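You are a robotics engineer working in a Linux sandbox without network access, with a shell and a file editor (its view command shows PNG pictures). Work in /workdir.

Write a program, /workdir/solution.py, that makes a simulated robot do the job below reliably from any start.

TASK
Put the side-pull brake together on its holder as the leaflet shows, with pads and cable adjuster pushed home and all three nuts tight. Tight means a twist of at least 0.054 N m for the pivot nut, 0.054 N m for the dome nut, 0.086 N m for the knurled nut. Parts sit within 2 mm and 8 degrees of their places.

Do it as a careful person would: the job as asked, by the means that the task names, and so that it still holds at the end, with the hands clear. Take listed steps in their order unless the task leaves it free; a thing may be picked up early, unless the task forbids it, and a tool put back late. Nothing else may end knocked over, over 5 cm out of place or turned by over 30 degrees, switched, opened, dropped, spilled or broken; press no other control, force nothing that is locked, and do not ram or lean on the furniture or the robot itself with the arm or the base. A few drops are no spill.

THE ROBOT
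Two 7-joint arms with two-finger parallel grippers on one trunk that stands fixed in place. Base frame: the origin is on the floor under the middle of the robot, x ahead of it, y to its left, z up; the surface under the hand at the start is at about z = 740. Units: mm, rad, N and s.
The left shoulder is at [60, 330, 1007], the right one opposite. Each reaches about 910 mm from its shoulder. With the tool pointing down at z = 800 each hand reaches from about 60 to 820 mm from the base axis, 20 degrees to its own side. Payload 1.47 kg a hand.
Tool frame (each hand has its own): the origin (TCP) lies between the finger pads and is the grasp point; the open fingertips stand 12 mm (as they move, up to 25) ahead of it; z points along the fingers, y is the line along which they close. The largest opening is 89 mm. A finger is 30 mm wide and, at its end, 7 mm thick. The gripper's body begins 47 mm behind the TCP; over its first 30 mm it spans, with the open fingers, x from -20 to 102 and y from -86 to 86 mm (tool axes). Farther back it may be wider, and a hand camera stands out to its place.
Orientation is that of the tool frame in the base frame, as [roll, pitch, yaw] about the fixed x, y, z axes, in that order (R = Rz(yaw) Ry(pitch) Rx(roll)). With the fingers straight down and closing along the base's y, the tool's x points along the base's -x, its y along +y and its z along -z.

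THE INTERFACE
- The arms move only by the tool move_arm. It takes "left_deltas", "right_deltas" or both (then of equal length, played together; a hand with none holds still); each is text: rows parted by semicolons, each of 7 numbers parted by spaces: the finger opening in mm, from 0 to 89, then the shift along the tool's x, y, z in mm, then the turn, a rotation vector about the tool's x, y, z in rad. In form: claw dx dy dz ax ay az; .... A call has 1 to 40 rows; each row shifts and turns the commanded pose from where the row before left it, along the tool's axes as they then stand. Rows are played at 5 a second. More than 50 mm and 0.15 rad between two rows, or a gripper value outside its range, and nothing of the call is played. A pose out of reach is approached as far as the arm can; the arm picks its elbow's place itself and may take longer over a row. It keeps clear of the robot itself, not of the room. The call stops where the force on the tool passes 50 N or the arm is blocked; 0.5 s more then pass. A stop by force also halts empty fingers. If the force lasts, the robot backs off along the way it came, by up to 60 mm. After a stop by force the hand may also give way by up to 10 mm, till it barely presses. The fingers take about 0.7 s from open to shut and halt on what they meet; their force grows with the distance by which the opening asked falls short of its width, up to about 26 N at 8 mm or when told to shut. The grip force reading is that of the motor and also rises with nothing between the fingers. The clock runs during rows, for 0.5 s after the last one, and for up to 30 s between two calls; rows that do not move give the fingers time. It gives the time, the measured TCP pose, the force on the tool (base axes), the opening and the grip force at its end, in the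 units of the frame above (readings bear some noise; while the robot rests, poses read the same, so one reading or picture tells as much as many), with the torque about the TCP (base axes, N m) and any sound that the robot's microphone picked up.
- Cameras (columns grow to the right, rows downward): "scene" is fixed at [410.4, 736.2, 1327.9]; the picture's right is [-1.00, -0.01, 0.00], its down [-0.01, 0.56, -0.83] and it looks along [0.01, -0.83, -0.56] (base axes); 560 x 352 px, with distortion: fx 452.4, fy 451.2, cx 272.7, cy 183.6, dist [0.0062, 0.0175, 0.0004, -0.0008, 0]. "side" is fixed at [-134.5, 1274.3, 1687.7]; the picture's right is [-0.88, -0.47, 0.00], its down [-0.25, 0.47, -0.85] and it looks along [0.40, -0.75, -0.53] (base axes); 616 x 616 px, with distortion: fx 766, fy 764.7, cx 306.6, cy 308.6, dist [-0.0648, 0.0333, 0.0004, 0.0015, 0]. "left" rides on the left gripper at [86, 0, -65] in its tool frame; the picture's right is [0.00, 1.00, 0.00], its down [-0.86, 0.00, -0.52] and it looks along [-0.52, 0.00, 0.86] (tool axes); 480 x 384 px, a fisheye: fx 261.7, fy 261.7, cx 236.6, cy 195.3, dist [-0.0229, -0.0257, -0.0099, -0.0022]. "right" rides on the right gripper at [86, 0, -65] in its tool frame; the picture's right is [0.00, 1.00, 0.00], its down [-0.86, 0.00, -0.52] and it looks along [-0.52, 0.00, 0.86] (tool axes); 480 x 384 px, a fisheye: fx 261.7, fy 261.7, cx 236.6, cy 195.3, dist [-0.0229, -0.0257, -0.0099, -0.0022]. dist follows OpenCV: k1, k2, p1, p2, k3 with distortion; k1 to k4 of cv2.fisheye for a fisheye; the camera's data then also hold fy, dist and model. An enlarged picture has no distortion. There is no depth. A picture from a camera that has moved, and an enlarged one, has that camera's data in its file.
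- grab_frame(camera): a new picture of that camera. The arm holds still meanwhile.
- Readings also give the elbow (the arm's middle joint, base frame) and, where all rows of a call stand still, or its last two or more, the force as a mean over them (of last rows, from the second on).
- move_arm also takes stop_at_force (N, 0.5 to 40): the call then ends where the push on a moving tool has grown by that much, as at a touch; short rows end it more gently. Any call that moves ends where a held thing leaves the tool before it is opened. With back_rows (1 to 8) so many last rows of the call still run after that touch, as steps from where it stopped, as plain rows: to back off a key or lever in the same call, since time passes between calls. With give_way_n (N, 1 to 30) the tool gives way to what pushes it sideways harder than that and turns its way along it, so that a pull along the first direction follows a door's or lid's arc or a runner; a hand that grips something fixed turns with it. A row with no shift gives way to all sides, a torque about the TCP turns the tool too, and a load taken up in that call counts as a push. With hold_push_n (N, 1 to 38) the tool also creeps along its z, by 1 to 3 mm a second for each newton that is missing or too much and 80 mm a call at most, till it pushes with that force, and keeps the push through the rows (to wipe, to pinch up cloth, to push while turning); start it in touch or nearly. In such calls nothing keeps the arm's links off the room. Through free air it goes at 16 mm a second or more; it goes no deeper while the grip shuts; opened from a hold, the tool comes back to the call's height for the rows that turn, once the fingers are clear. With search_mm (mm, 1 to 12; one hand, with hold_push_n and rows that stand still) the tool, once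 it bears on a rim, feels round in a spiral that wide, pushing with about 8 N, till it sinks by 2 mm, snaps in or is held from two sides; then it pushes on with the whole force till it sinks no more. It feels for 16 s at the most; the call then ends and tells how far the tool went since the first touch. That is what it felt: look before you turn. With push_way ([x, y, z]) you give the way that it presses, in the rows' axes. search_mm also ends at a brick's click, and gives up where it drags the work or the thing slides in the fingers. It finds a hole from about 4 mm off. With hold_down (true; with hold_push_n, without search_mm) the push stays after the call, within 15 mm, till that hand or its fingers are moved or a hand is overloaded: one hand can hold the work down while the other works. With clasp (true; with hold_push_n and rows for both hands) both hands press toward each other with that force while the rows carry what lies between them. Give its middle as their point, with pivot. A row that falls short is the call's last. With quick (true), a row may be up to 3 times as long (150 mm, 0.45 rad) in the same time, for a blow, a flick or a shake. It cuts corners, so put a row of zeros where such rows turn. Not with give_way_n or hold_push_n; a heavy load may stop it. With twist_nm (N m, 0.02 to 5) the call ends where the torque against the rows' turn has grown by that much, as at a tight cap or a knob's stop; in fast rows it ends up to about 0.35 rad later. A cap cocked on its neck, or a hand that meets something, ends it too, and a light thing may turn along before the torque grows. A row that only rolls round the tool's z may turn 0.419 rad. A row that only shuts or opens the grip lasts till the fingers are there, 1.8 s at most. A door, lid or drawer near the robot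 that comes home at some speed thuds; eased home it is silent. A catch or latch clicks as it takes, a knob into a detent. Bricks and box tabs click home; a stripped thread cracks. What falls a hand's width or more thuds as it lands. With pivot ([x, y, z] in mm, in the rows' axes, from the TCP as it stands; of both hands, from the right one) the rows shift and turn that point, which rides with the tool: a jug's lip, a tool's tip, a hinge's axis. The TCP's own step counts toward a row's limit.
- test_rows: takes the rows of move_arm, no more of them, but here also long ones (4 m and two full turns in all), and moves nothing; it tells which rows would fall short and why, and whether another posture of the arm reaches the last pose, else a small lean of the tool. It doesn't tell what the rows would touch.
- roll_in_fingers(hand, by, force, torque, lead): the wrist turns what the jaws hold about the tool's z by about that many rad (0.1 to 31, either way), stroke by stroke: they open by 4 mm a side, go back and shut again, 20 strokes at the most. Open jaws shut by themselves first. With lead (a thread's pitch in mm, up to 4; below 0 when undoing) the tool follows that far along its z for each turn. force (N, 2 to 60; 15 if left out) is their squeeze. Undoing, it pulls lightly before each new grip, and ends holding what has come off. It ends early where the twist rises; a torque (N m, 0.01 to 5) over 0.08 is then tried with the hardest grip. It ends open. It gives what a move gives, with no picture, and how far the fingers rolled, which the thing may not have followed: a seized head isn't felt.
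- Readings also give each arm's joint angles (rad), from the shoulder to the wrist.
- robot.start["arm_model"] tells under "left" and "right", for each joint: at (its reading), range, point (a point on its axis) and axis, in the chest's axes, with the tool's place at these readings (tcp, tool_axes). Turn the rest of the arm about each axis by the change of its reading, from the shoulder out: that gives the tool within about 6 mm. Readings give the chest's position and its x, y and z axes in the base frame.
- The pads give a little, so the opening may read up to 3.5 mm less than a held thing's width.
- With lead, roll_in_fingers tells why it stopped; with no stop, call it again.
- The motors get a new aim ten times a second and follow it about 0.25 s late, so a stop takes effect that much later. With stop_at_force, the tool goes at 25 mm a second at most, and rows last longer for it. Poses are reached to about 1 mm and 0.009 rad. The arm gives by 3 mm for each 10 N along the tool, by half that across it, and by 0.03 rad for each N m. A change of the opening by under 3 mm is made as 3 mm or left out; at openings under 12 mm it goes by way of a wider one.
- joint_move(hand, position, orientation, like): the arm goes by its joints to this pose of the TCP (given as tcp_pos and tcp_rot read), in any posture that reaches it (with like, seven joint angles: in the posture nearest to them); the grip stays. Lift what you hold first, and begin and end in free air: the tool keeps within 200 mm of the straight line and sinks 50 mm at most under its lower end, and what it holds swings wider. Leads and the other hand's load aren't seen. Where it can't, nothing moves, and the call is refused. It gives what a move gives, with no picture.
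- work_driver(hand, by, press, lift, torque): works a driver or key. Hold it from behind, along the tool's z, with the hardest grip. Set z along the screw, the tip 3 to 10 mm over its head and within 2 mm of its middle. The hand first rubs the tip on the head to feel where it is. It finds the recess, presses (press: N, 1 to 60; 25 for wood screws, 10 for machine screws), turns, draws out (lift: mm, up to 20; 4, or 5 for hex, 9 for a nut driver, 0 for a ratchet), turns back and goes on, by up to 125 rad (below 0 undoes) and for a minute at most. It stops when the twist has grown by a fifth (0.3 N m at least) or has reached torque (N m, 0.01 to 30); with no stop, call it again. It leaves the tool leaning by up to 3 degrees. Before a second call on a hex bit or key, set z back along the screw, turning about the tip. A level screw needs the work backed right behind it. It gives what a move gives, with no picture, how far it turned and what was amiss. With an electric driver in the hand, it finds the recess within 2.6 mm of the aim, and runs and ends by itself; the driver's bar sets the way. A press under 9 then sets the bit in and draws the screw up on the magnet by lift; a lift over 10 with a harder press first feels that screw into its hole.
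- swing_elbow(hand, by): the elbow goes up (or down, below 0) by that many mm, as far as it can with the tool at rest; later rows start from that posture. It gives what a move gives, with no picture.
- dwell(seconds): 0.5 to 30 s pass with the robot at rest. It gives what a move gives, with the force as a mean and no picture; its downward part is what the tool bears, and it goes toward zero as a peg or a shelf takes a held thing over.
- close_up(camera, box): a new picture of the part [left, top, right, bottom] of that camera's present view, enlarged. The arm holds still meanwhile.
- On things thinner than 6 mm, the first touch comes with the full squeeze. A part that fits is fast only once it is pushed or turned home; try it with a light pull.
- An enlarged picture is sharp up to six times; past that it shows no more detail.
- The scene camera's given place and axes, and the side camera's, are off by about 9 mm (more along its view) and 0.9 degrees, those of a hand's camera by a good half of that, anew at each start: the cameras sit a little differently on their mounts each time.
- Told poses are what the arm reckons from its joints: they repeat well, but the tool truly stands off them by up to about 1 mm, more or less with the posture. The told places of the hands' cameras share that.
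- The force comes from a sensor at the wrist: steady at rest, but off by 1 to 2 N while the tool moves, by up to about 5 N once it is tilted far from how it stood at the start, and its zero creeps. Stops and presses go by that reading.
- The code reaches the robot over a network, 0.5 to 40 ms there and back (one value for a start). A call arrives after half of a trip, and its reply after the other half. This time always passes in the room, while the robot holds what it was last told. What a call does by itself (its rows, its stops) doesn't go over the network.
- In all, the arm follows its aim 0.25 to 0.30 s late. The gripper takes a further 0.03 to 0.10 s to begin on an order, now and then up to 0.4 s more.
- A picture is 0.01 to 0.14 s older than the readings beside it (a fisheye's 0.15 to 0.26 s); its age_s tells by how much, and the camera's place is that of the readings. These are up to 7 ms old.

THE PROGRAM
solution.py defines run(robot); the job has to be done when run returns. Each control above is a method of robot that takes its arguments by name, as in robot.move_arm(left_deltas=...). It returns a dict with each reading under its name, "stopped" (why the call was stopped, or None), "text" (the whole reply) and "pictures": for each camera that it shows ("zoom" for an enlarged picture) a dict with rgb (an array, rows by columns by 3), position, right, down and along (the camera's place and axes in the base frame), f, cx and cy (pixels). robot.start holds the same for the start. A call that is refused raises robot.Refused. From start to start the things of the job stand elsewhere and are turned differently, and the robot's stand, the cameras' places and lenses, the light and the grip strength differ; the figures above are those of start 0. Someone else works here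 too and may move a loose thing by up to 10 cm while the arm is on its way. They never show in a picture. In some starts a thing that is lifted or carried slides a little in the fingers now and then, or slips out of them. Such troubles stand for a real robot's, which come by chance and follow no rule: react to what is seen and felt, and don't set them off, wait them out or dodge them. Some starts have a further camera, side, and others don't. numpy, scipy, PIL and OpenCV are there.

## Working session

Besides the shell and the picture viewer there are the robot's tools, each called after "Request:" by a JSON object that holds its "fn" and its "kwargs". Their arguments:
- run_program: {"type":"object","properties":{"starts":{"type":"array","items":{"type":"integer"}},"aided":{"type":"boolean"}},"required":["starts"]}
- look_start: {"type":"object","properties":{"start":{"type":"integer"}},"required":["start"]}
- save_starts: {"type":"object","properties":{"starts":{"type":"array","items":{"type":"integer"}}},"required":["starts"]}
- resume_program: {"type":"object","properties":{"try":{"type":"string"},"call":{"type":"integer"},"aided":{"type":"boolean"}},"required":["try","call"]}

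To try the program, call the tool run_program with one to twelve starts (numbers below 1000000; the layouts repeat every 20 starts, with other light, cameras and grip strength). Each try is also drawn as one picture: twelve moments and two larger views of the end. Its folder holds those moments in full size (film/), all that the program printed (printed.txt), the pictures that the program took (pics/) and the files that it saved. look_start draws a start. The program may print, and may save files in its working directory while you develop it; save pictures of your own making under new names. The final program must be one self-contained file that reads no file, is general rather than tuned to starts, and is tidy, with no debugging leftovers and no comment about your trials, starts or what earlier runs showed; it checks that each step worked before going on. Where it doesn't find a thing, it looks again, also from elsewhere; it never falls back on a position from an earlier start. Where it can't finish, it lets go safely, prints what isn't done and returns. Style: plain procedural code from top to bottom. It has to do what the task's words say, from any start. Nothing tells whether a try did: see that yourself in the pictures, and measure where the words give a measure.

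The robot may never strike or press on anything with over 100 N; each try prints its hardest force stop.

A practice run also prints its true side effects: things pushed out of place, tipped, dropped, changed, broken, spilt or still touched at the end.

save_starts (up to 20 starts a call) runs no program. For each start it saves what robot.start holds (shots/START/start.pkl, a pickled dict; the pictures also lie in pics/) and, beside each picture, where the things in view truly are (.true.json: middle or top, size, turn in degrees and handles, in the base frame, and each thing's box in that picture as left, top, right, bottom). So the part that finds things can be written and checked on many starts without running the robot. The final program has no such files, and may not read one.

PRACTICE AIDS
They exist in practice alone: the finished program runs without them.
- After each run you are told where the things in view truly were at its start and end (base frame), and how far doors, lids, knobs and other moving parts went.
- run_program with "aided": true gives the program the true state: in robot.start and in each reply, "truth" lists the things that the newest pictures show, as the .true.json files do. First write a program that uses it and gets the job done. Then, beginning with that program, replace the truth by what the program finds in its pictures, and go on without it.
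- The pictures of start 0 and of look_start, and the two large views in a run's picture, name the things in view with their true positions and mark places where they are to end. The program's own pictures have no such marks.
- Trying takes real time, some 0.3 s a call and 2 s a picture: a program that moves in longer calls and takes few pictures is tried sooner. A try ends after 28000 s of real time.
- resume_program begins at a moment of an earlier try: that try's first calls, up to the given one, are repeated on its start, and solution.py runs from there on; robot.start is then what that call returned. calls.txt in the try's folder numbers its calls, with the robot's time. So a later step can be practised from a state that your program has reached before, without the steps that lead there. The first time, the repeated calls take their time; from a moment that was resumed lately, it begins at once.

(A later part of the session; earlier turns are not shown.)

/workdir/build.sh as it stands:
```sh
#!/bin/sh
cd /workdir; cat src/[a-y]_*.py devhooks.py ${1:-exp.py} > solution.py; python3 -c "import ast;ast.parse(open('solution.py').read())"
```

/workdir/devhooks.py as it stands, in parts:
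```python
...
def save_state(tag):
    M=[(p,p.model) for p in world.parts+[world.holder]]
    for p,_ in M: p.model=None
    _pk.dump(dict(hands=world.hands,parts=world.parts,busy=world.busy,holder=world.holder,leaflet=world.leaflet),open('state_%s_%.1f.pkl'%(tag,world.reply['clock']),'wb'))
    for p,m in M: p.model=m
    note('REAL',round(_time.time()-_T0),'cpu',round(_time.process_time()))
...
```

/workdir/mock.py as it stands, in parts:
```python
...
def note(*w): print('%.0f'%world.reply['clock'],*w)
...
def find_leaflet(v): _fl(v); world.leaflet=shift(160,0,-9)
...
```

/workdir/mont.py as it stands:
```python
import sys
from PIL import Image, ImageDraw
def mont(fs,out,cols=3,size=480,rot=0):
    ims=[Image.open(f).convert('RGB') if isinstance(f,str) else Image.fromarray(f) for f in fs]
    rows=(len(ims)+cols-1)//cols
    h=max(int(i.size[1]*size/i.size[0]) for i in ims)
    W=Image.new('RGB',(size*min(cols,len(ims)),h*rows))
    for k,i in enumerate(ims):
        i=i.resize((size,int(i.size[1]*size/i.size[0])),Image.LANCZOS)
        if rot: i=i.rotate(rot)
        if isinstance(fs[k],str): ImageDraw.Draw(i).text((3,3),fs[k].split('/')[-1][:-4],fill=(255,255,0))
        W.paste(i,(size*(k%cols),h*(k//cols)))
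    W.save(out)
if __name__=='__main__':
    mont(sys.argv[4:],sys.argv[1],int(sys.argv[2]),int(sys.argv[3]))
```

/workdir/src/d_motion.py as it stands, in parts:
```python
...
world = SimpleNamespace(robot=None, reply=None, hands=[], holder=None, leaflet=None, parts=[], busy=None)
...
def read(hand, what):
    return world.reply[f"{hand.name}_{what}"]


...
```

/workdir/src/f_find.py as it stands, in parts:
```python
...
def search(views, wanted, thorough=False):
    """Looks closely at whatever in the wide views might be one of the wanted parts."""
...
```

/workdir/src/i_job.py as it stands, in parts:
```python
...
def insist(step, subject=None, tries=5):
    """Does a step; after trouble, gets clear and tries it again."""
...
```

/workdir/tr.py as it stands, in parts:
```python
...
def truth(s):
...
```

```bash
cd /workdir; awk '/PLAN fitting_plans pivot nut/,/DONE dome/' runs/027_start25/log.txt | grep -v "^[0-9]*   pull" | cut -c1-150 | awk '/fine/{printf " %s",$3; next}{printf "\n%s",$0}' | cut -c1-220
```

```text
511 PLAN fitting_plans pivot nut left 0.4 18 [ 0.   0.  25.4] yaws 1.04 3.14 leans [0. 0.] z 50.0 unreachable 0
515 hover pivot nut 0.75 [-1.4  0.4  0. ] 69
521 reached False [-0.15  0.18 -0.58] [ 0.2 -0.2  0.2]
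522 closed 9.9 10 27.6 [ 0.1 -0.1  0.2]
530 held pivot nut [ 0.14 -0.01  0.  ] [ 0.  -0.6 -0. ] 0.77 70
530 holder [ 0.26  0.1  -0.09] 0.65 at [-0.4  1.5] 0.3 arms [(-1.1, array([ 0.1, -0.3])), (-0.7, array([-0.1, -0.1]))]
531 above [-0.02 -0.02 -3.34]
534 slide False -0.26 [-0.3  0.1 -0.1]
534 entry [-0.18 -0.02  3.25] [-0.1 -0.1 -0.1]
537 slide True 4.74 [-1.2  0.3  0.6]
539 slide True 4.74 [-0.1  0.   0.1]
539 range 0.1 4.6
541 stroke False 0.0 6.1 [ 0.4 -0.2 -0.4] 0.02 9.9 
543 ENGAGED pivot nut True
551 stroke False 0.8 5.3 [ 0.2 -0.9  0. ] 0.02 9.9 
555 TROUBLE the pivot nut is not in the fingers
566 holder [-0.17 -0.11 -0.17] 0.73 at [-0.6  1.4] 0.3 arms [(0.9, array([ 0.3, -0.4])), (-0.4, array([-0. , -0.1]))]
566 REAL 1041 cpu 40
568 seat pivot nut 0.62 [-0.14  0.17  5.55] [ 0.1 -0.   5.2] 72
568 PLAN fitting_plans pivot nut left 0.8 18 [ 0.   0.  25.4] yaws 1.14 3.14 leans [0. 0.] z 50.0 unreachable 0
577 reached False [ 0.   -0.27 -0.26] [ 0.  -0.2  0.1]
578 closed 9.9 10 27.5 [-2.2 -0.3  0.3]
580 slide True 3.69 [-0.2 -0.1 -0.1]
583 slide True 3.69 [ 1.8  0.1 -0.2]
585 slide True 3.69 [ 2.2  0.  -0.1]
587 slide True 3.69 [ 2.1  0.  -0.2]
587 range 0.1 4.6
588 stroke False 0.0 5.2 [ 2.2  0.  -0.2] 0.02 9.9 
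590 ENGAGED pivot nut True
597 stroke True 0.5 4.8 [ 1.8  0.  -0.2] 0.02 9.9 ['stopped in row 12 (left hand): the torque grew by the amount asked; the commanded pose is now the  0.03 0.02
606 stroke False 4.8 3.8 [-3.6  2.1  0.5] 0.02 9.9 
614 stroke False 8.9 3.2 [-0.1  1.8 -0.2] 0.02 9.9 
622 stroke False 13.1 2.5 [-2.9 -0.6 -0.3] 0.03 9.9 
628 stroke True 17.2 2.9 [ 2.4  0.6 -0.6] 0.01 9.9 ['stopped in row 3 (left hand): the torque grew by the amount asked; the commanded pose is now the  0.02 0.02 0.03 0.03 0.02
639 stroke False 18.0 1.7 [-2.8 -1.6 -0.5] 0.02 9.9 
648 stroke False 22.5 1.0 [-2.9 -1.7 -0.5] 0.03 9.9 
660 stroke False 26.7 0.4 [-2.9 -0.7 -0.1] 0.03 9.9 
672 stroke True 30.9 0.1 [ 0.7 -0.3 -0.3] -0.07 10.8 ['stopped in row 24 (left hand): the torque grew by the amount asked; the commanded pose is now t -0.05 0.01 0.07 0.1 0.11 0.18
677 TIGHT pivot nut 0.17 turns 5.44 0.1
681 seat pivot nut 0.56 [ 1.07 -0.04  1.12] [ 0.2  0.1 -0. ] 74
681 DONE pivot nut
681 REAL 1737 cpu 42
681 PLAN fitting_plans dome nut left 0.0 18 [ 0.   0.  25.4] yaws 1.04 3.14 leans [0. 0.] z 55.0 unreachable 0
685 hover dome nut 0.49 [-0.3  0.2  0. ] 75
691 reached False [ 0.01  0.1  -0.51] [ 0.4 -0.4  0. ]
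692 closed 9.9 10 28.5 [ 0.2 -0.6  0. ]
700 held dome nut [-0.25 -0.01 -0.  ] [-0.  -0.5  0. ] 0.66 76
700 holder [ 1.62  0.47 -0.18] 0.66 at [1.1 1.9] 0.1 arms [(0.8, array([ 0.3, -0.4])), (-0.4, array([-0. , -0.2]))]
702 above [ 0.54 -0.6  -3.38]
704 slide True 2.28 [-0.2 -0.1  0. ]
706 slide True 2.28 [-0.1  0.1  0.3]
706 entry [ 0.41 -0.29  0.72] [ 0.2 -0.5  0.2]
706 range 0.1 4.6
712 stroke False 0.0 3.8 [-4.7 -0.5  0.6] 0.02 9.9 
715 ENGAGED dome nut True
722 stroke False 3.0 3.1 [-3.5 -0.3 -0.1] 0.03 9.9 
730 stroke False 7.2 2.5 [-2.8 -0.2  0.1] 0.02 9.9 
738 stroke False 11.4 1.8 [-2.8 -0.2  0. ] 0.02 9.9 
745 stroke False 15.6 1.0 [-0.5  0.   0.1] 0.0 9.9 
750 stroke True 19.8 1.1 [ 0.1  0.6 -0.2] 0.02 9.9 ['stopped in row 3 (left hand): the torque grew by the amount asked; the commanded pose is now the  0.02 0.01 0.02 0.01 0.02
763 stroke False 20.3 0.4 [-0.4  0.  -0.1] 0.01 9.9 
770 stroke True 24.2 0.8 [-0.3  0.   0. ] 0.0 9.9 ['stopped in row 10 (left hand): the torque grew by the amount asked; the commanded pose is now the  0.19
771 TIGHT dome nut 0.16 turns 4.04 0.8
775 seat dome nut 0.75 [ 0.21  0.05 -0.37] [0.  0.2 0.2] 77
775 DONE dome nut
```

```bash
cd /workdir && for s in 25 27; do awk '/PLAN fitting_plans knurled/,/DONE knurled/' runs/027_start$s/log.txt | grep -v "^[0-9]*   pull" | cut -c1-110 | awk '/fine/{printf " %s",$3; next}{printf "\n%s",$0}' | cut -c1-220; done
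```

```text
1051 PLAN fitting_plans knurled nut right 2.7 24 [ 0.   0.  26.8] yaws -2.24 -1.56 leans [0. 0.] z 42.0 unreac
1056 hover knurled nut 0.75 [-0.  -0.3  0. ] 94
1062 reached False [-0.04  0.1  -0.58] [-0.4  0.1  0.6]
1063 closed 15.9 16 27.5 [-0.5  0.   0.5]
1068 held knurled nut [-0.55  0.05 -0.  ] [ 0.  -0.4  0. ] 0.83 95
1068 holder [ 0.83 -0.79  0.08] 0.66 at [1.3 1. ] 0.4 arms [(0.4, array([ 0.6, -0.4])), (0.2, array([-0.1, -0.
1070 above [ 0.87  0.03 -3.24]
1073 slide False -0.35 [ 0.2 -1.3 -0.4]
1073 entry [-0.07  0.11  3.35] [-0.4 -1.2  0. ]
1076 slide True 3.95 [ 0.  -0.4  0.4]
1078 slide True 3.95 [ 0.1 -0.2  0.5]
1078 range -4.6 -0.1
1085 stroke False 0.0 5.0 [0.7 1.3 0.1] 0.0 15.9 
1089 ENGAGED knurled nut False
1096 stroke False 3.0 4.4 [0.2 0.8 0. ] -0.01 15.9 
1103 stroke True 7.5 3.3 [-0.2  0.4  0.3] -0.02 15.6 ['stopped in row 12 (right hand): the torque grew by the  -0.01 0.0 -0.01 -0.01 0.0
1115 stroke False 11.6 2.8 [0.  0.2 0. ] -0.02 15.9 
1123 stroke False 16.0 2.2 [ 0.6  0.2 -0.5] -0.02 15.9 
1131 stroke False 20.5 1.6 [0.1 0.3 0.2] -0.01 15.6 
1135 stroke False 25.0 1.2 [ 0.4  0.2 -0.2] -0.02 15.9 
1139 stroke True 26.2 1.2 [-0.2  0.6 -0.2] -0.03 15.9 ['stopped in row 4 (right hand): the torque grew by the  0.0 0.0 -0.01 0.0
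1147 stroke True 27.5 1.1 [-0.1 -0.4 -0.2] 0.0 15.9 ['stopped in row 4 (right hand): the torque grew by the am -0.01 0.0 0.0 -0.01 -0.01
1157 stroke False 28.0 0.9 [-0.1  0.1 -0.1] -0.01 15.6 
1162 stroke False 29.2 0.5 [-0.1  0.1 -0.3] -0.02 15.9 
1168 stroke False 30.3 0.5 [ 0.5  0.2 -0.2] 0.01 15.9 
1173 stroke False 31.5 0.3 [ 0.3  0.1 -0.2] -0.01 15.9 
1177 stroke True 32.7 -0.1 [0.2 0.3 0.1] -0.02 15.9 ['stopped in row 4 (right hand): the torque grew by the am 0.0 -0.01 -0.01 0.0 0.0
1184 stroke True 33.2 0.4 [ 0.2  0.5 -0.4] 0.01 15.9 ['stopped in row 3 (right hand): the torque grew by the a 0.0 -0.01 0.0 0.01 -0.02
1192 stroke True 33.7 0.3 [-0.6  0.2  0.5] -0.01 15.9 ['stopped in row 4 (right hand): the torque grew by the  -0.01 -0.01 0.0 0.0 0.01
1200 stroke True 34.2 0.4 [-0.1  0.6  0.3] 0.0 15.9 ['stopped in row 4 (right hand): the torque grew by the am -0.01 0.01 0.0 0.0 0.01
1210 stroke False 34.7 -0.1 [ 0.4 -0.3 -0.4] 0.0 15.9 
1213 stroke True 35.9 -0.3 [ 0.1  0.2 -0.3] -0.01 15.9 ['stopped in row 3 (right hand): the torque grew by the 0.01 0.01 -0.01 0.0 -0.01
1222 stroke False 36.4 -0.2 [ 0.2  0.3 -0.5] -0.02 15.6 
1228 stroke True 37.6 -0.6 [-0.9  0.  -0.3] -0.05 15.6 ['stopped in row 9 (right hand): the torque grew by the 0.04 0.04 0.02 0.07 0.13 0.06 0.12
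1239 stroke True 38.9 -0.1 [-1.9 -0.4  0.2] -0.1 15.6 ['stopped in row 3 (right hand): the torque grew by the  0.06 0.08 0.1 0.07 0.06 0.08 0.08 0.05 0.07 0.06 0.1 0.08 0.12 0.09
1256 stroke False 39.6 -0.2 [ 0.2  0.6 -0.4] 0.08 15.9 
1262 stroke False 40.8 -0.3 [ 0.5  0.1 -0.2] 0.13 15.9 
1265 stroke True 42.0 0.1 [-2.5  0.3  0.4] -0.12 15.9 ['stopped in row 3 (right hand): the torque grew by the  0.05 0.06 0.07 0.07 0.08 0.08 0.1 0.09 0.1 0.08 0.08 0.12 0.1 0.1
1278 TIGHT knurled nut 0.14 turns 6.79 0.1
1282 seat knurled nut 0.81 [ 0.46  0.75 -0.38] [-0.3 -0.2 -0.1] 96
1282 DONE knurled nut

1129 PLAN fitting_plans knurled nut left 1.4 24 [ 0.   0.  26.8] yaws 0.26 2.9 leans [0. 0.] z 42.0 unreachabl
1137 hover knurled nut 0.88 [1.7 0.3 0. ] 102
1144 reached False [-0.48 -0.35 -0.37] [ 0.1 -1.2  1.2]
1145 closed 15.9 16 27.1 [ 0.  -1.1  1.4]
1153 held knurled nut [-0.59 -0.02 -0.  ] [ 0.  -0.3  0. ] 0.86 103
1153 holder [-0.07 -0.13 -0.02] 0.62 at [1.8 0.2] 0.3 arms [(-0.0, array([ 0.6, -0.5])), (0.4, array([-0.2, -0
1155 above [-0.16 -0.33 -3.91]
1158 slide False -0.09 [-0.2  0.6 -0.4]
1158 entry [ 0.22 -0.34  3.09] [-0.3 -0.9  0.5]
1161 slide True 4.11 [0.  0.5 0.6]
1163 slide True 4.11 [-0.4  0.4  0.5]
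1163 range 0.1 4.6
1168 stroke False 0.0 5.3 [0.  0.8 0.4] 0.01 15.9 
1172 ENGAGED knurled nut True
1179 stroke False 2.8 4.6 [0.2 0.6 1.2] 0.01 15.6 
1186 stroke True 7.3 3.8 [-0.6  0.5  0.9] 0.01 15.9 ['stopped in row 10 (left hand): the torque grew by the am 0.04 0.04 0.02 0.04 0.02
1197 stroke False 10.2 3.4 [-0.5  1.9  1.4] 0.01 15.9 
1205 stroke False 14.7 2.6 [0.1 0.7 1.9] 0.01 15.9 
1211 stroke True 19.2 2.1 [0.  0.4 1.2] 0.01 15.9 ['stopped in row 5 (left hand): the torque grew by the amoun 0.04 0.03 0.03 0.03 0.03
1222 stroke False 20.1 1.7 [0.2 0.7 1.1] 0.04 15.6 
1227 stroke False 24.6 1.6 [0.  0.6 1. ] 0.04 15.6 
1231 stroke True 25.7 1.4 [-0.6  0.3  1.4] 0.0 15.9 ['stopped in row 4 (left hand): the torque grew by the amo 0.03 0.03 0.03 0.02 0.01
1239 stroke False 26.5 1.2 [ 0.5 -2.4  0.7] 0.03 15.6 
1243 stroke False 27.6 1.1 [0.1 0.4 1.2] 0.02 15.9 
1248 stroke False 28.6 0.9 [0.1 0.5 0.6] 0.03 15.9 
1253 stroke False 29.7 0.7 [0.3 0.4 1.1] 0.03 15.9 
1258 stroke False 30.8 0.5 [ 0.  -0.5  0.7] 0.04 15.6 
1264 stroke True 31.9 0.4 [ 0.2 -0.3  0.6] 0.03 15.9 ['stopped in row 9 (left hand): the torque grew by the am 0.02 0.03 0.02
1272 stroke False 33.1 0.1 [ 0.1 -2.5  0.6] 0.04 15.9 
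1277 stroke False 34.2 0.0 [ 0.5 -2.   0.6] 0.04 15.9 
1281 stroke True 35.2 0.2 [-0.3  0.9  0.7] 0.01 15.9 ['stopped in row 5 (left hand): the torque grew by the am 0.03 0.03 0.04 0.02 0.04
1290 stroke False 35.8 -0.2 [-0.3 -2.   0.7] 0.02 15.9 
1295 stroke True 36.9 -0.2 [-0.7 -0.4  0.7] -0.01 15.9 ['stopped in row 7 (left hand): the torque grew by the  0.07 0.1 0.07 0.05 0.07 0.06 0.11 0.07 0.08 0.1 0.1
1310 stroke True 38.1 0.2 [-2.   1.2  2. ] -0.05 15.6 ['stopped in row 6 (left hand): the torque grew by the a 0.12 0.1 0.12 0.12 0.1 0.09 0.1 0.12 0.12 0.14 0.13 0.12 0.11 0.09
1328 stroke False 39.2 -0.1 [0.1 0.3 0.6] 0.1 15.9 
1333 stroke False 40.2 -0.3 [-0.2  0.4  1. ] 0.09 15.9 
1336 stroke True 41.3 -0.3 [-2.   0.1  1.3] -0.05 15.6 ['stopped in row 3 (left hand): the torque grew by the  0.14 0.17 0.15 0.11 0.07 0.1 0.1 0.08 0.1 0.1 0.11 0.07 0.12 0.09
1350 TIGHT knurled nut 0.15 turns 6.68 -0.3
1354 seat knurled nut 0.83 [ 0.21  0.14 -0.04] [-0.  -0.1 -2.4] 104
1354 DONE knurled nut
```

```bash
cd /workdir && grep -n -B4 -A1 "left the tool" runs/027_start27/log.txt | cut -c1-260; for s in 31 33; do echo == $s; awk '/DONE first brass/,0' runs/027_start$s/log.txt | grep -E "PLAN|no plan|TROUBLE|found|reached|closed|hover" | cut -c1-170; done; cat t10.py | head -40
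```

```text
176-551   pull 2 [-3.1  0.4 -2.4] [-0.2  0.5 82.8]
177-552   pull 3.5 [-2.5 -0.1 -4.9] [-0.2  0.5 82.8]
178-553 ENGAGED pivot nut True
179-562 stroke False 3.0 5.9 [-2.6  1.8 -0.6] 0.03 10.0 
180:568 TROUBLE stopped in row 7 (left hand): the held thing left the tool; the commanded pose is now the measured one
181-576 holder [ 0.26  0.05 -0.06] 0.71 at [0.8 0.3] 0.0 arms [(1.2, array([ 0.4, -0.3])), (-0.1, array([ 0. , -0.2]))]
== 31
274 no plan fitting_plans 0 0
280 PLAN turning_plans red arm right 1.6 25 [ -8.6 -18.6  26.1] yaws -1.85 -2.87 leans [10. 15.] z 16.0 unreachable 0
283 hover red arm 0.74 [-1.1  0.1  0.1] 50
290 reached False [-0.32  0.39 -2.05] [-0.9  0.2 -0.1]
290 TROUBLE the fingers could not get round the red arm
304   found red arm [ 541.4 -171.3  760.4] 17
304 no plan fitting_plans 0 0
304 PLAN turning_plans red arm right 4.1 25 [ -8.6 -18.6  26.1] yaws -1.84 -2.86 leans [10. 15.] z 16.0 unreachable 0
314 hover red arm 0.75 [-0.2  0.3  0.2] 54
321 reached False [-0.21  0.83 -2.36] [-0.6 -0.2  0.4]
321 TROUBLE the fingers could not get round the red arm
335   found red arm [ 541.4 -171.2  760.3] 17
335 no plan fitting_plans 0 0
335 PLAN turning_plans red arm right 4.5 25 [ -7.6 -15.5  28. ] yaws -1.53 -2.51 leans [25. 30.] z 16.0 unreachable 0
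346 hover red arm 0.7 [-0.2 -0.1  0.4] 58
353 reached False [ 0.2   0.23 -0.09] [-0.3  0.  -0.4]
354 closed 13.3 17.3 27.5 [ 0.7 -0.4  1.1]
354 TROUBLE the red arm is not in the fingers
371   found red arm [ 538.2 -173.8  759.8] 16
371 no plan fitting_plans 0 0
371 PLAN turning_plans red arm right 8.6 25 [ -7.6 -15.5  28. ] yaws -4.61 -0.36 leans [25. 30.] z 16.0 unreachable 0
384 hover red arm 0.7 [-0.4  0.9  0.7] 62
390 reached False [ 0.13  0.18 -0.63] [ 0.   0.  -0.2]
392 closed 13.3 17.3 27.8 [ 2.  -1.  -0.1]
392 TROUBLE the red arm is not in the fingers
412   found red arm [ 536.3 -174.7  760.2] 16
412 no plan fitting_plans 0 0
412 PLAN turning_plans red arm right 10.1 25 [ -7.6 -15.5  28. ] yaws -1.49 -2.48 leans [25. 30.] z 16.0 unreachable 0
421 hover red arm 0.7 [-0.1  0.6  0.2] 66
427 reached False [-0.21 -0.11  0.12] [-0.6 -0.1 -0.6]
428 closed 13.3 17.3 27.8 [ 3.  -0.8 -0.4]
428 TROUBLE the red arm is not in the fingers
== 33
294 PLAN fitting_plans red arm right 19.7 17 [-3.5 28.8 23.3] yaws 0.56 -1.51 leans [ 3. 12.] z 34.0 unreachable 0
300 hover red arm 0.68 [ 0.1 -0.2 -0.2] 49
306 reached False [-0.14  0.03 -0.81] [-0.1 -0.9  2. ]
307 closed 5.5 13.1 26.1 [-3.2  0.  14.2]
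307 TROUBLE the red arm is not in the fingers
328   found red arm [ 514.  -175.7  770.2] 154
328 no plan fitting_plans 0 0
328 no plan turning_plans 0 0
328 TROUBLE the red arm cannot be gripped as it lies
346   found red arm [ 514.1 -175.7  770.3] 154
346 no plan fitting_plans 0 0
346 no plan turning_plans 0 0
346 TROUBLE the red arm cannot be gripped as it lies
365   found red arm [ 514.3 -175.8  769.6] 154
365 no plan fitting_plans 0 0
365 no plan turning_plans 0 0
365 TROUBLE the red arm cannot be gripped as it lies
383   found red arm [ 514.1 -175.8  769.9] 154
383 no plan fitting_plans 0 0
383 no plan turning_plans 0 0
383 TROUBLE the red arm cannot be gripped as it lies
exec(open('dev.py').read())
import time
world.holder = SimpleNamespace(name="holder", kind="holder", model=HOLDER, carrier=None, pose=np.eye(4), fitted=True)
world.parts=list_parts(); P=world.parts
H=[SimpleNamespace(name=n,side=s,site=shift(534,30,749),aim=stance((400,0,900),0)) for n,s in (('right',-1),('left',1))]; world.hands=H; world.busy=H[1]
reachable=lambda *a:True; take_turn=lambda h:None
world.leaflet=shift(150,0,-9)
for p in P[:12]: p.pose=seat_of(p); p.fitted=True
P[13].pose=shift(-105,-20,0)
for p in P[12:]:
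    t=time.time(); plan=choose(p,fitting_plans); print(time.time()-t); p.pose=seat_of(p)
hand=plan.hand; T=hand.site@plan.goal@plan.grip; hand.aim=T
def at(kind,x,y,R):
    m=MODELS[kind]; T=shift(*(np.r_[x,y,0]-centre(m,R)))@R; p=apply(T,m['points']); return raised(T,-(p[:,2]-floor_at(p)).min())
r=np.radians
C=[('L7',0,108,145,turn(Y,r(90))),('L12',0,108,23,turn(Y,r(90))),('L11',0,33,256,turn(X,r(90))),('L5',0,36,250,turn(X,r(-52))),('L17',0,106,219,turn(Y,r(44))),
('L3',0,117,121,np.eye(4)),('L6',0,111,168,np.eye(4)),('L13',0,188,242,np.eye(4)),('L14',0,74,264,np.eye(4))]
for yaw in (-110,-73,-20,17):
  for R in (turn(X,r(90))@turn(Z,-.115),turn(Y,r(90))): C.append(('pad%d'%yaw,9,-210 if yaw in (-110,-20) else -202,165,turn(Z,r(yaw))@R))
C+=[('dome',8,-110,0,turn(X,1.57)),('nut',7,-110,0,turn(X,1.57)),('brass',2,-110,0,np.eye(4)),('brass table',2,-220,0,np.eye(4)),('adj',11,-110,0,turn(Z,1)),('red',3,0,-140,turn(X,np.pi-.2)),('kn',13,-110,0,turn(X,1.57))]
for name,k,x,y,R in C:
    for i,p in enumerate(P): p.pose=p.home; p.fitted=False; p.tried=[]
    for p in P[:k]: p.pose=seat_of(p); p.fitted=True
    p=P[k]; p.pose=righted(p.kind,at(p.kind,x,y,R)); t=time.time(); print('==',name)
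    plan=choose(p,fitting_plans) or choose(p,turning_plans); print('   %.1fs'%(time.time()-t), plan and round(np.degrees(tilt(plan.goal))))
```

```bash
cd /workdir && cat > t17.py <<'EOF'
exec(open('dev.py').read())
from tr import truth
for s in range(20):
    T=truth(s)
    print(s,[(k[:12],np.round(v['middle'] if 'middle' in v else 0).tolist()) for k,v in (T.items() if isinstance(T,dict) else [(t['name'],t) for t in T]) if any(w in k for w in ('arm','holder'))])
EOF
cat tr.py; python3 t17.py; ls shots | head -30; ls shots/3
```

```text
import json,glob,pickle
def truth(s):
    best={}
    out=[]
    for c in ['scene','right','left','side']:
        try: t=json.load(open(f'shots/{s}/pics/000_{c}.true.json'))['things']
        except: continue
        for x in t:
            k=(x['name'],tuple(x['centre']))
            if k not in best: best[k]=x; out.append(x)
    return out
if __name__=='__main__':
  for s in range(20):
    st=pickle.load(open(f'shots/{s}/start.pkl','rb'))
    print('==',s,list(st['pictures']),st['left_tcp_pos'],st['right_tcp_pos'],st['chest position'],st['pictures']['scene']['position'])
    print('; '.join(f"{x['name'].replace('brake ','')} {[int(v) for v in x['centre']]} y{x['yaw']:.0f} t{x['tilt']}" for x in sorted(truth(s),key=lambda x:x['name'])))
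0 [('red brake ar', 0), ('silver brake', 0), ('brake holder', 0)]
1 [('red brake ar', 0), ('silver brake', 0), ('brake holder', 0)]
2 [('red brake ar', 0), ('silver brake', 0), ('brake holder', 0)]
3 [('red brake ar', 0), ('silver brake', 0), ('brake holder', 0)]
4 [('red brake ar', 0), ('silver brake', 0), ('brake holder', 0)]
5 [('red brake ar', 0), ('silver brake', 0), ('brake holder', 0)]
6 [('red brake ar', 0), ('silver brake', 0), ('brake holder', 0)]
7 [('red brake ar', 0), ('silver brake', 0), ('brake holder', 0)]
8 [('red brake ar', 0), ('silver brake', 0), ('brake holder', 0)]
9 [('red brake ar', 0), ('silver brake', 0), ('brake holder', 0)]
10 [('red brake ar', 0), ('silver brake', 0), ('brake holder', 0)]
11 [('red brake ar', 0), ('silver brake', 0), ('brake holder', 0)]
12 [('red brake ar', 0), ('silver brake', 0), ('brake holder', 0)]
13 [('red brake ar', 0), ('silver brake', 0), ('brake holder', 0)]
14 [('red brake ar', 0), ('silver brake', 0), ('brake holder', 0)]
15 [('red brake ar', 0), ('silver brake', 0), ('brake holder', 0)]
16 [('red brake ar', 0), ('silver brake', 0), ('brake holder', 0)]
17 [('red brake ar', 0), ('silver brake', 0), ('brake holder', 0)]
18 [('red brake ar', 0), ('silver brake', 0), ('brake holder', 0)]
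19 [('red brake ar', 0), ('silver brake', 0), ('brake holder', 0)]
0
1
10
11
12
13
14
15
16
17
18
19
2
3
4
5
6
7
8
9
pics
start.pkl
```

```bash
cd /workdir && cat > exp.py <<'EOF'
def assemble():
    views = []
    for hand in world.hands:
        insist(calibrate, hand, 3)
        views += insist(survey, hand)
    find_leaflet(views)
    insist(lambda: search(views, world.parts))
    note('MISSING',[p.name for p in world.parts if p.pose is None])
    save_state('00')
EOF
./build.sh exp.py
```

```text
(no output)
```

Request:
{"fn": "run_program", "kwargs": {"starts": [40,41,42,43,44,45,46,47,48,49]}}

```text
start 40: the program ran to its end; ended at 154 s after 109 calls; force stops 0; side effects: none; picture: runs/029_start40/film.png
truly, at the start (base frame, mm): pivot spacer middle [577.0, 272.0, 753.0], turned 47.0 degrees; return spring middle [585.0, 170.0, 760.0], turned -90.0 degrees; brass washer middle [520.0, 245.0, 758.0], turned -90.0 degrees; red brake arm middle [573.0, -228.0, 752.0], turned 42.0 degrees; nylon washer middle [520.0, 200.0, 758.0], turned -90.0 degrees; silver brake arm middle [426.0, -145.0, 765.0], turned -99.0 degrees; brass washer middle [520.0, 155.0, 758.0], turned -90.0 degrees; brake pad middle [332.0, -48.0, 761.0], turned 128.0 degrees; brake pad middle [437.0, 95.0, 770.0], turned 28.0 degrees; cable adjuster middle [392.0, 245.0, 755.0], turned -90.0 degrees; cable washer middle [460.0, 155.0, 758.0], turned -90.0 degrees; pivot nut middle [460.0, 245.0, 759.0], turned -90.0 degrees; dome nut middle [460.0, 200.0, 762.0], turned -90.0 degrees; knurled nut middle [398.0, 82.0, 753.0], turned -174.0 degrees; brake holder middle [521.0, 36.0, 779.0], turned -90.0 degrees; brake board middle [495.0, 30.0, 758.0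], turned -90.0 degrees
truly, at the end (base frame, mm): pivot spacer middle [577.0, 272.0, 753.0], turned 47.0 degrees; return spring middle [585.0, 170.0, 760.0], turned -90.0 degrees; brass washer middle [520.0, 245.0, 758.0], turned -90.0 degrees; red brake arm middle [573.0, -228.0, 752.0], turned 42.0 degrees; nylon washer middle [520.0, 200.0, 758.0], turned -90.0 degrees; silver brake arm middle [426.0, -145.0, 765.0], turned -99.0 degrees; brass washer middle [520.0, 155.0, 758.0], turned -90.0 degrees; brake pad middle [332.0, -48.0, 761.0], turned 128.0 degrees; brake pad middle [437.0, 95.0, 770.0], turned 28.0 degrees; cable adjuster middle [392.0, 245.0, 755.0], turned -90.0 degrees; cable washer middle [460.0, 155.0, 758.0], turned -90.0 degrees; pivot nut middle [460.0, 245.0, 759.0], turned -90.0 degrees; dome nut middle [460.0, 200.0, 762.0], turned -90.0 degrees; knurled nut middle [398.0, 82.0, 753.0], turned -174.0 degrees

start 41: the program ran to its end; ended at 146 s after 105 calls; force stops 0; side effects: none; picture: runs/029_start41/film.png
truly, at the start (base frame, mm): pivot spacer middle [517.0, 111.0, 753.0], turned -100.0 degrees; return spring middle [535.0, 20.0, 760.0], turned -90.0 degrees; brass washer middle [470.0, 95.0, 758.0], turned -90.0 degrees; red brake arm middle [544.0, -299.0, 759.0], turned -12.0 degrees; nylon washer middle [470.0, 50.0, 758.0], turned -90.0 degrees; silver brake arm middle [399.0, -277.0, 756.0], turned 146.0 degrees; brass washer middle [470.0, 5.0, 758.0], turned -90.0 degrees; brake pad middle [433.0, 144.0, 761.0], turned -179.0 degrees; brake pad middle [368.0, -153.0, 770.0], turned 62.0 degrees; cable adjuster middle [342.0, 95.0, 755.0], turned -90.0 degrees; cable washer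 middle [410.0, 5.0, 758.0], turned -90.0 degrees; pivot nut middle [410.0, 95.0, 759.0], turned -90.0 degrees; dome nut middle [410.0, 50.0, 762.0], turned -90.0 degrees; knurled nut middle [385.0, -62.0, 753.0], turned -42.0 degrees; brake holder middle [471.0, -114.0, 779.0], turned -90.0 degrees; brake board middle [445.0, -120.0, 758.0], turned -90.0 degrees
truly, at the end (base frame, mm): pivot spacer middle [517.0, 111.0, 753.0], turned -100.0 degrees; return spring middle [535.0, 20.0, 760.0], turned -90.0 degrees; brass washer middle [470.0, 95.0, 758.0], turned -90.0 degrees; red brake arm middle [544.0, -299.0, 759.0], turned -12.0 degrees; nylon washer middle [470.0, 50.0, 758.0], turned -90.0 degrees; silver brake arm middle [399.0, -277.0, 756.0], turned 146.0 degrees; brass washer middle [470.0, 5.0, 758.0], turned -90.0 degrees; brake pad middle [433.0, 144.0, 761.0], turned -179.0 degrees; brake pad middle [368.0, -153.0, 770.0], turned 62.0 degrees; cable adjuster middle [342.0, 95.0, 755.0], turned -90.0 degrees; cable washer middle [410.0, 5.0, 758.0], turned -90.0 degrees; pivot nut middle [410.0, 95.0, 759.0], turned -90.0 degrees; dome nut middle [410.0, 50.0, 762.0], turned -90.0 degrees; knurled nut middle [385.0, -62.0, 753.0], turned -42.0 degrees; brake board middle [445.0, -120.0, 758.0], turned -90.0 degrees

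start 42: the program ran to its end; ended at 138 s after 101 calls; force stops 0; side effects: none; picture: runs/029_start42/film.png
truly, at the start (base frame, mm): pivot spacer middle [634.0, 170.0, 753.0], turned 36.0 degrees; return spring middle [585.0, 170.0, 760.0], turned -90.0 degrees; brass washer middle [520.0, 245.0, 758.0], turned -90.0 degrees; red brake arm middle [590.0, -148.0, 759.0], turned -24.0 degrees; nylon washer middle [520.0, 200.0, 758.0], turned -90.0 degrees; silver brake arm middle [414.0, -212.0, 751.0], turned 6.0 degrees; brass washer middle [520.0, 155.0, 758.0], turned -90.0 degrees; brake pad middle [344.0, 96.0, 761.0], turned -37.0 degrees; brake pad middle [516.0, 124.0, 770.0], turned -23.0 degrees; cable adjuster middle [392.0, 245.0, 755.0], turned -90.0 degrees; cable washer middle [460.0, 155.0, 758.0], turned -90.0 degrees; pivot nut middle [460.0, 245.0, 759.0], turned -90.0 degrees; dome nut middle [460.0, 200.0, 762.0], turned -90.0 degrees; knurled nut middle [430.0, 9.0, 753.0], turned 36.0 degrees; brake holder middle [521.0, 36.0, 779.0], turned -90.0 degrees; brake board middle [495.0, 30.0, 758.0], turned -90.0 degrees
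truly, at the end (base frame, mm): pivot spacer middle [634.0, 170.0, 753.0], turned 36.0 degrees; return spring middle [585.0, 170.0, 760.0], turned -90.0 degrees; brass washer middle [520.0, 245.0, 758.0], turned -90.0 degrees; red brake arm middle [590.0, -148.0, 759.0], turned -24.0 degrees; nylon washer middle [520.0, 200.0, 758.0], turned -90.0 degrees; silver brake arm middle [414.0, -212.0, 751.0], turned 6.0 degrees; brass washer middle [520.0, 155.0, 758.0], turned -90.0 degrees; brake pad middle [344.0, 96.0, 761.0], turned -37.0 degrees; brake pad middle [516.0, 124.0, 770.0], turned -23.0 degrees; cable adjuster middle [392.0, 245.0, 755.0], turned -90.0 degrees; cable washer middle [460.0, 155.0, 758.0], turned -90.0 degrees; pivot nut middle [460.0, 245.0, 759.0], turned -90.0 degrees; dome nut middle [460.0, 200.0, 762.0], turned -90.0 degrees; knurled nut middle [430.0, 9.0, 753.0], turned 36.0 degrees

start 43: the program ran to its end; ended at 191 s after 133 calls; force stops 0; side effects: none; picture: runs/029_start43/film.png
truly, at the start (base frame, mm): pivot spacer middle [702.0, 51.0, 744.0], turned -110.0 degrees; return spring middle [635.0, 70.0, 760.0], turned -90.0 degrees; brass washer middle [570.0, 145.0, 758.0], turned -90.0 degrees; red brake arm middle [624.0, -242.0, 766.0], turned -90.0 degrees; nylon washer middle [570.0, 100.0, 758.0], turned -90.0 degrees; silver brake arm middle [447.0, -214.0, 756.0], turned -101.0 degrees; brass washer middle [570.0, 55.0, 758.0], turned -90.0 degrees; brake pad middle [382.0, 125.0, 761.0], turned -168.0 degrees; brake pad middle [473.0, -12.0, 770.0], turned -47.0 degrees; cable adjuster middle [442.0, 145.0, 755.0], turned -90.0 degrees; cable washer middle [510.0, 55.0,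 758.0], turned -90.0 degrees; pivot nut middle [510.0, 145.0, 759.0], turned -90.0 degrees; dome nut middle [510.0, 100.0, 762.0], turned -90.0 degrees; knurled nut middle [451.0, -96.0, 753.0], turned -141.0 degrees; brake board middle [545.0, -70.0, 758.0], turned -90.0 degrees; brake holder middle [571.0, -64.0, 779.0], turned -90.0 degrees
truly, at the end (base frame, mm): pivot spacer middle [702.0, 51.0, 744.0], turned -110.0 degrees; return spring middle [635.0, 70.0, 760.0], turned -90.0 degrees; brass washer middle [570.0, 145.0, 758.0], turned -90.0 degrees; red brake arm middle [624.0, -242.0, 766.0], turned -90.0 degrees; nylon washer middle [570.0, 100.0, 758.0], turned -90.0 degrees; silver brake arm middle [447.0, -214.0, 756.0], turned -101.0 degrees; brass washer middle [570.0, 55.0, 758.0], turned -90.0 degrees; brake pad middle [382.0, 125.0, 761.0], turned -168.0 degrees; brake pad middle [473.0, -12.0, 770.0], turned -47.0 degrees; cable adjuster middle [442.0, 145.0, 755.0], turned -90.0 degrees; cable washer middle [510.0, 55.0, 758.0], turned -90.0 degrees; pivot nut middle [510.0, 145.0, 759.0], turned -90.0 degrees; dome nut middle [510.0, 100.0, 762.0], turned -90.0 degrees; knurled nut middle [451.0, -96.0, 753.0], turned -141.0 degrees

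start 44: the program ran to its end; ended at 146 s after 107 calls; force stops 0; side effects: none; picture: runs/029_start44/film.png
truly, at the start (base frame, mm): pivot spacer middle [603.0, 212.0, 753.0], turned -151.0 degrees; return spring middle [585.0, 120.0, 760.0], turned -90.0 degrees; brass washer middle [520.0, 195.0, 758.0], turned -90.0 degrees; red brake arm middle [574.0, -192.0, 766.0], turned -90.0 degrees; nylon washer middle [520.0, 150.0, 758.0], turned -90.0 degrees; silver brake arm middle [337.0, -176.0, 751.0], turned 131.0 degrees; brass washer middle [520.0, 105.0, 758.0], turned -90.0 degrees; brake pad middle [332.0, -80.0, 761.0], turned 34.0 degrees; brake pad middle [412.0, 103.0, 770.0], turned 12.0 degrees; cable adjuster middle [392.0, 195.0, 755.0], turned -90.0 degrees; cable washer middle [460.0, 105.0, 758.0], turned -90.0 degrees; pivot nut middle [460.0, 195.0, 759.0], turned -90.0 degrees; dome nut middle [460.0, 150.0, 762.0], turned -90.0 degrees; knurled nut middle [608.0, 52.0, 753.0], turned -71.0 degrees; brake holder middle [521.0, -14.0, 779.0], turned -90.0 degrees; brake board middle [495.0, -20.0, 758.0], turned -90.0 degrees
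truly, at the end (base frame, mm): pivot spacer middle [603.0, 212.0, 753.0], turned -151.0 degrees; return spring middle [585.0, 120.0, 760.0], turned -90.0 degrees; brass washer middle [520.0, 195.0, 758.0], turned -90.0 degrees; red brake arm middle [574.0, -192.0, 766.0], turned -90.0 degrees; nylon washer middle [520.0, 150.0, 758.0], turned -90.0 degrees; silver brake arm middle [337.0, -176.0, 751.0], turned 131.0 degrees; brass washer middle [520.0, 105.0, 758.0], turned -90.0 degrees; brake pad middle [332.0, -80.0, 761.0], turned 34.0 degrees; brake pad middle [412.0, 103.0, 770.0], turned 12.0 degrees; cable adjuster middle [392.0, 195.0, 755.0], turned -90.0 degrees; cable washer middle [460.0, 105.0, 758.0], turned -90.0 degrees; pivot nut middle [460.0, 195.0, 759.0], turned -90.0 degrees; dome nut middle [460.0, 150.0, 762.0], turned -90.0 degrees; knurled nut middle [608.0, 52.0, 753.0], turned -71.0 degrees

start 45: the program ran to its end; ended at 149 s after 109 calls; force stops 0; side effects: none; picture: runs/029_start45/film.png
truly, at the start (base frame, mm): pivot spacer middle [571.0, 230.0, 749.0], turned 5.0 degrees; return spring middle [585.0, 120.0, 760.0], turned -90.0 degrees; brass washer middle [520.0, 195.0, 758.0], turned -90.0 degrees; red brake arm middle [605.0, -271.0, 756.0], turned 91.0 degrees; nylon washer middle [520.0, 150.0, 758.0], turned -90.0 degrees; silver brake arm middle [438.0, -247.0, 752.0], turned -158.0 degrees; brass washer middle [520.0, 105.0, 758.0], turned -90.0 degrees; brake pad middle [475.0, 244.0, 761.0], turned 12.0 degrees; brake pad middle [428.0, -96.0, 770.0], turned -175.0 degrees; cable adjuster middle [392.0, 195.0, 755.0], turned -90.0 degrees; cable washer middle [460.0, 105.0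, 758.0], turned -90.0 degrees; pivot nut middle [460.0, 195.0, 759.0], turned -90.0 degrees; dome nut middle [460.0, 150.0, 762.0], turned -90.0 degrees; knurled nut middle [420.0, -40.0, 753.0], turned -124.0 degrees; brake holder middle [521.0, -14.0, 779.0], turned -90.0 degrees; brake board middle [495.0, -20.0, 758.0], turned -90.0 degrees
truly, at the end (base frame, mm): pivot spacer middle [571.0, 230.0, 749.0], turned 5.0 degrees; return spring middle [585.0, 120.0, 760.0], turned -90.0 degrees; brass washer middle [520.0, 195.0, 758.0], turned -90.0 degrees; red brake arm middle [605.0, -271.0, 756.0], turned 91.0 degrees; nylon washer middle [520.0, 150.0, 758.0], turned -90.0 degrees; silver brake arm middle [438.0, -247.0, 752.0], turned -158.0 degrees; brass washer middle [520.0, 105.0, 758.0], turned -90.0 degrees; brake pad middle [475.0, 244.0, 761.0], turned 12.0 degrees; brake pad middle [428.0, -96.0, 770.0], turned -175.0 degrees; cable adjuster middle [392.0, 195.0, 755.0], turned -90.0 degrees; cable washer middle [460.0, 105.0, 758.0], turned -90.0 degrees; pivot nut middle [460.0, 195.0, 759.0], turned -90.0 degrees; dome nut middle [460.0, 150.0, 762.0], turned -90.0 degrees; knurled nut middle [420.0, -40.0, 753.0], turned -124.0 degrees

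start 46: the program ran to its end; ended at 144 s after 101 calls; force stops 0; side effects: none; picture: runs/029_start46/film.png
truly, at the start (base frame, mm): pivot spacer middle [596.0, 148.0, 744.0], turned 128.0 degrees; return spring middle [535.0, 120.0, 760.0], turned -90.0 degrees; brass washer middle [470.0, 195.0, 758.0], turned -90.0 degrees; red brake arm middle [542.0, -150.0, 759.0], turned -22.0 degrees; nylon washer middle [470.0, 150.0, 758.0], turned -90.0 degrees; silver brake arm middle [369.0, -204.0, 756.0], turned 128.0 degrees; brass washer middle [470.0, 105.0, 758.0], turned -90.0 degrees; brake pad middle [281.0, 30.0, 761.0], turned 39.0 degrees; brake pad middle [380.0, 37.0, 770.0], turned 77.0 degrees; cable adjuster middle [342.0, 195.0, 755.0], turned -90.0 degrees; cable washer middle [410.0, 105.0, 758.0], turned -90.0 degrees; pivot nut middle [410.0, 195.0, 759.0], turned -90.0 degrees; dome nut middle [410.0, 150.0, 762.0], turned -90.0 degrees; knurled nut middle [361.0, -51.0, 753.0], turned -143.0 degrees; brake holder middle [471.0, -14.0, 779.0], turned -90.0 degrees; brake board middle [445.0, -20.0, 758.0], turned -90.0 degrees
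truly, at the end (base frame, mm): pivot spacer middle [596.0, 148.0, 744.0], turned 128.0 degrees; return spring middle [535.0, 120.0, 760.0], turned -90.0 degrees; brass washer middle [470.0, 195.0, 758.0], turned -90.0 degrees; red brake arm middle [542.0, -150.0, 759.0], turned -22.0 degrees; nylon washer middle [470.0, 150.0, 758.0], turned -90.0 degrees; silver brake arm middle [369.0, -204.0, 756.0], turned 128.0 degrees; brass washer middle [470.0, 105.0, 758.0], turned -90.0 degrees; brake pad middle [281.0, 30.0, 761.0], turned 39.0 degrees; brake pad middle [380.0, 37.0, 770.0], turned 77.0 degrees; cable adjuster middle [342.0, 195.0, 755.0], turned -90.0 degrees; cable washer middle [410.0, 105.0, 758.0], turned -90.0 degrees; pivot nut middle [410.0, 195.0, 759.0], turned -90.0 degrees; dome nut middle [410.0, 150.0, 762.0], turned -90.0 degrees; knurled nut middle [361.0, -51.0, 753.0], turned -143.0 degrees

start 47: the program ran to its end; ended at 158 s after 109 calls; force stops 0; side effects: none; picture: runs/029_start47/film.png
truly, at the start (base frame, mm): pivot spacer middle [693.0, 125.0, 749.0], turned 92.0 degrees; return spring middle [635.0, 120.0, 760.0], turned -90.0 degrees; brass washer middle [570.0, 195.0, 758.0], turned -90.0 degrees; red brake arm middle [611.0, -267.0, 754.0], turned 0.0 degrees; nylon washer middle [570.0, 150.0, 758.0], turned -90.0 degrees; silver brake arm middle [420.0, -193.0, 751.0], turned 116.0 degrees; brass washer middle [570.0, 105.0, 758.0], turned -90.0 degrees; brake pad middle [375.0, 145.0, 745.0], turned -110.0 degrees; brake pad middle [468.0, 51.0, 770.0], turned 144.0 degrees; cable adjuster middle [442.0, 195.0, 755.0], turned -90.0 degrees; cable washer middle [510.0, 105.0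, 758.0], turned -90.0 degrees; pivot nut middle [510.0, 195.0, 759.0], turned -90.0 degrees; dome nut middle [510.0, 150.0, 762.0], turned -90.0 degrees; knurled nut middle [471.0, -47.0, 753.0], turned 17.0 degrees; brake board middle [545.0, -20.0, 758.0], turned -90.0 degrees; brake holder middle [571.0, -14.0, 779.0], turned -90.0 degrees
truly, at the end (base frame, mm): pivot spacer middle [693.0, 125.0, 749.0], turned 92.0 degrees; return spring middle [635.0, 120.0, 760.0], turned -90.0 degrees; brass washer middle [570.0, 195.0, 758.0], turned -90.0 degrees; red brake arm middle [611.0, -267.0, 754.0], turned 0.0 degrees; nylon washer middle [570.0, 150.0, 758.0], turned -90.0 degrees; silver brake arm middle [420.0, -193.0, 751.0], turned 116.0 degrees; brass washer middle [570.0, 105.0, 758.0], turned -90.0 degrees; brake pad middle [375.0, 145.0, 745.0], turned -110.0 degrees; brake pad middle [468.0, 51.0, 770.0], turned 144.0 degrees; cable adjuster middle [442.0, 195.0, 755.0], turned -90.0 degrees; cable washer middle [510.0, 105.0, 758.0], turned -90.0 degrees; pivot nut middle [510.0, 195.0, 759.0], turned -90.0 degrees; dome nut middle [510.0, 150.0, 762.0], turned -90.0 degrees; knurled nut middle [471.0, -47.0, 753.0], turned 17.0 degrees

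start 48: the program ran to its end; ended at 152 s after 106 calls; force stops 0; side effects: none; picture: runs/029_start48/film.png
truly, at the start (base frame, mm): pivot spacer middle [521.0, 74.0, 753.0], turned -169.0 degrees; return spring middle [485.0, 20.0, 760.0], turned -90.0 degrees; brass washer middle [420.0, 95.0, 758.0], turned -90.0 degrees; red brake arm middle [506.0, -237.0, 758.0], turned 176.0 degrees; nylon washer middle [420.0, 50.0, 758.0], turned -90.0 degrees; silver brake arm middle [313.0, -279.0, 756.0], turned -123.0 degrees; brass washer middle [420.0, 5.0, 758.0], turned -90.0 degrees; brake pad middle [233.0, -71.0, 761.0], turned 71.0 degrees; brake pad middle [515.0, -56.0, 770.0], turned 39.0 degrees; cable adjuster middle [292.0, 95.0, 755.0], turned -90.0 degrees; cable washer middle [360.0, 5.0, 758.0], turned -90.0 degrees; pivot nut middle [360.0, 95.0, 759.0], turned -90.0 degrees; dome nut middle [360.0, 50.0, 762.0], turned -90.0 degrees; knurled nut middle [315.0, -172.0, 753.0], turned -99.0 degrees; brake holder middle [421.0, -114.0, 779.0], turned -90.0 degrees; brake board middle [395.0, -120.0, 758.0], turned -90.0 degrees
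truly, at the end (base frame, mm): pivot spacer middle [521.0, 74.0, 753.0], turned -169.0 degrees; return spring middle [485.0, 20.0, 760.0], turned -90.0 degrees; brass washer middle [420.0, 95.0, 758.0], turned -90.0 degrees; red brake arm middle [506.0, -237.0, 758.0], turned 176.0 degrees; nylon washer middle [420.0, 50.0, 758.0], turned -90.0 degrees; silver brake arm middle [313.0, -279.0, 756.0], turned -123.0 degrees; brass washer middle [420.0, 5.0, 758.0], turned -90.0 degrees; brake pad middle [233.0, -71.0, 761.0], turned 71.0 degrees; brake pad middle [515.0, -56.0, 770.0], turned 39.0 degrees; cable adjuster middle [292.0, 95.0, 755.0], turned -90.0 degrees; cable washer middle [360.0, 5.0, 758.0], turned -90.0 degrees; pivot nut middle [360.0, 95.0, 759.0], turned -90.0 degrees; dome nut middle [360.0, 50.0, 762.0], turned -90.0 degrees; knurled nut middle [315.0, -172.0, 753.0], turned -99.0 degrees; brake board middle [395.0, -120.0, 758.0], turned -90.0 degrees; brake holder middle [421.0, -114.0, 779.0], turned -90.0 degrees

start 49: the program ran to its end; ended at 142 s after 98 calls; force stops 0; side effects: none; picture: runs/029_start49/film.png
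truly, at the start (base frame, mm): pivot spacer middle [616.0, 164.0, 753.0], turned -143.0 degrees; return spring middle [585.0, 70.0, 760.0], turned -90.0 degrees; brass washer middle [520.0, 145.0, 758.0], turned -90.0 degrees; red brake arm middle [574.0, -242.0, 766.0], turned -90.0 degrees; nylon washer middle [520.0, 100.0, 758.0], turned -90.0 degrees; silver brake arm middle [428.0, -256.0, 756.0], turned 111.0 degrees; brass washer middle [520.0, 55.0, 758.0], turned -90.0 degrees; brake pad middle [381.0, -111.0, 770.0], turned 162.0 degrees; brake pad middle [426.0, -8.0, 770.0], turned 144.0 degrees; cable adjuster middle [392.0, 145.0, 755.0], turned -90.0 degrees; cable washer middle [460.0, 55.0, 758.0], turned -90.0 degrees; pivot nut middle [460.0, 145.0, 759.0], turned -90.0 degrees; dome nut middle [460.0, 100.0, 762.0], turned -90.0 degrees; knurled nut middle [400.0, -140.0, 753.0], turned -90.0 degrees; brake holder middle [521.0, -64.0, 779.0], turned -90.0 degrees; brake board middle [495.0, -70.0, 758.0], turned -90.0 degrees
truly, at the end (base frame, mm): pivot spacer middle [616.0, 164.0, 753.0], turned -143.0 degrees; return spring middle [585.0, 70.0, 760.0], turned -90.0 degrees; brass washer middle [520.0, 145.0, 758.0], turned -90.0 degrees; red brake arm middle [574.0, -242.0, 766.0], turned -90.0 degrees; nylon washer middle [520.0, 100.0, 758.0], turned -90.0 degrees; silver brake arm middle [428.0, -256.0, 756.0], turned 111.0 degrees; brass washer middle [520.0, 55.0, 758.0], turned -90.0 degrees; brake pad middle [381.0, -111.0, 770.0], turned 162.0 degrees; brake pad middle [426.0, -8.0, 770.0], turned 144.0 degrees; cable adjuster middle [392.0, 145.0, 755.0], turned -90.0 degrees; cable washer middle [460.0, 55.0, 758.0],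 turned -90.0 degrees; pivot nut middle [460.0, 145.0, 759.0], turned -90.0 degrees; dome nut middle [460.0, 100.0, 762.0], turned -90.0 degrees; knurled nut middle [400.0, -140.0, 753.0], turned -90.0 degrees
```

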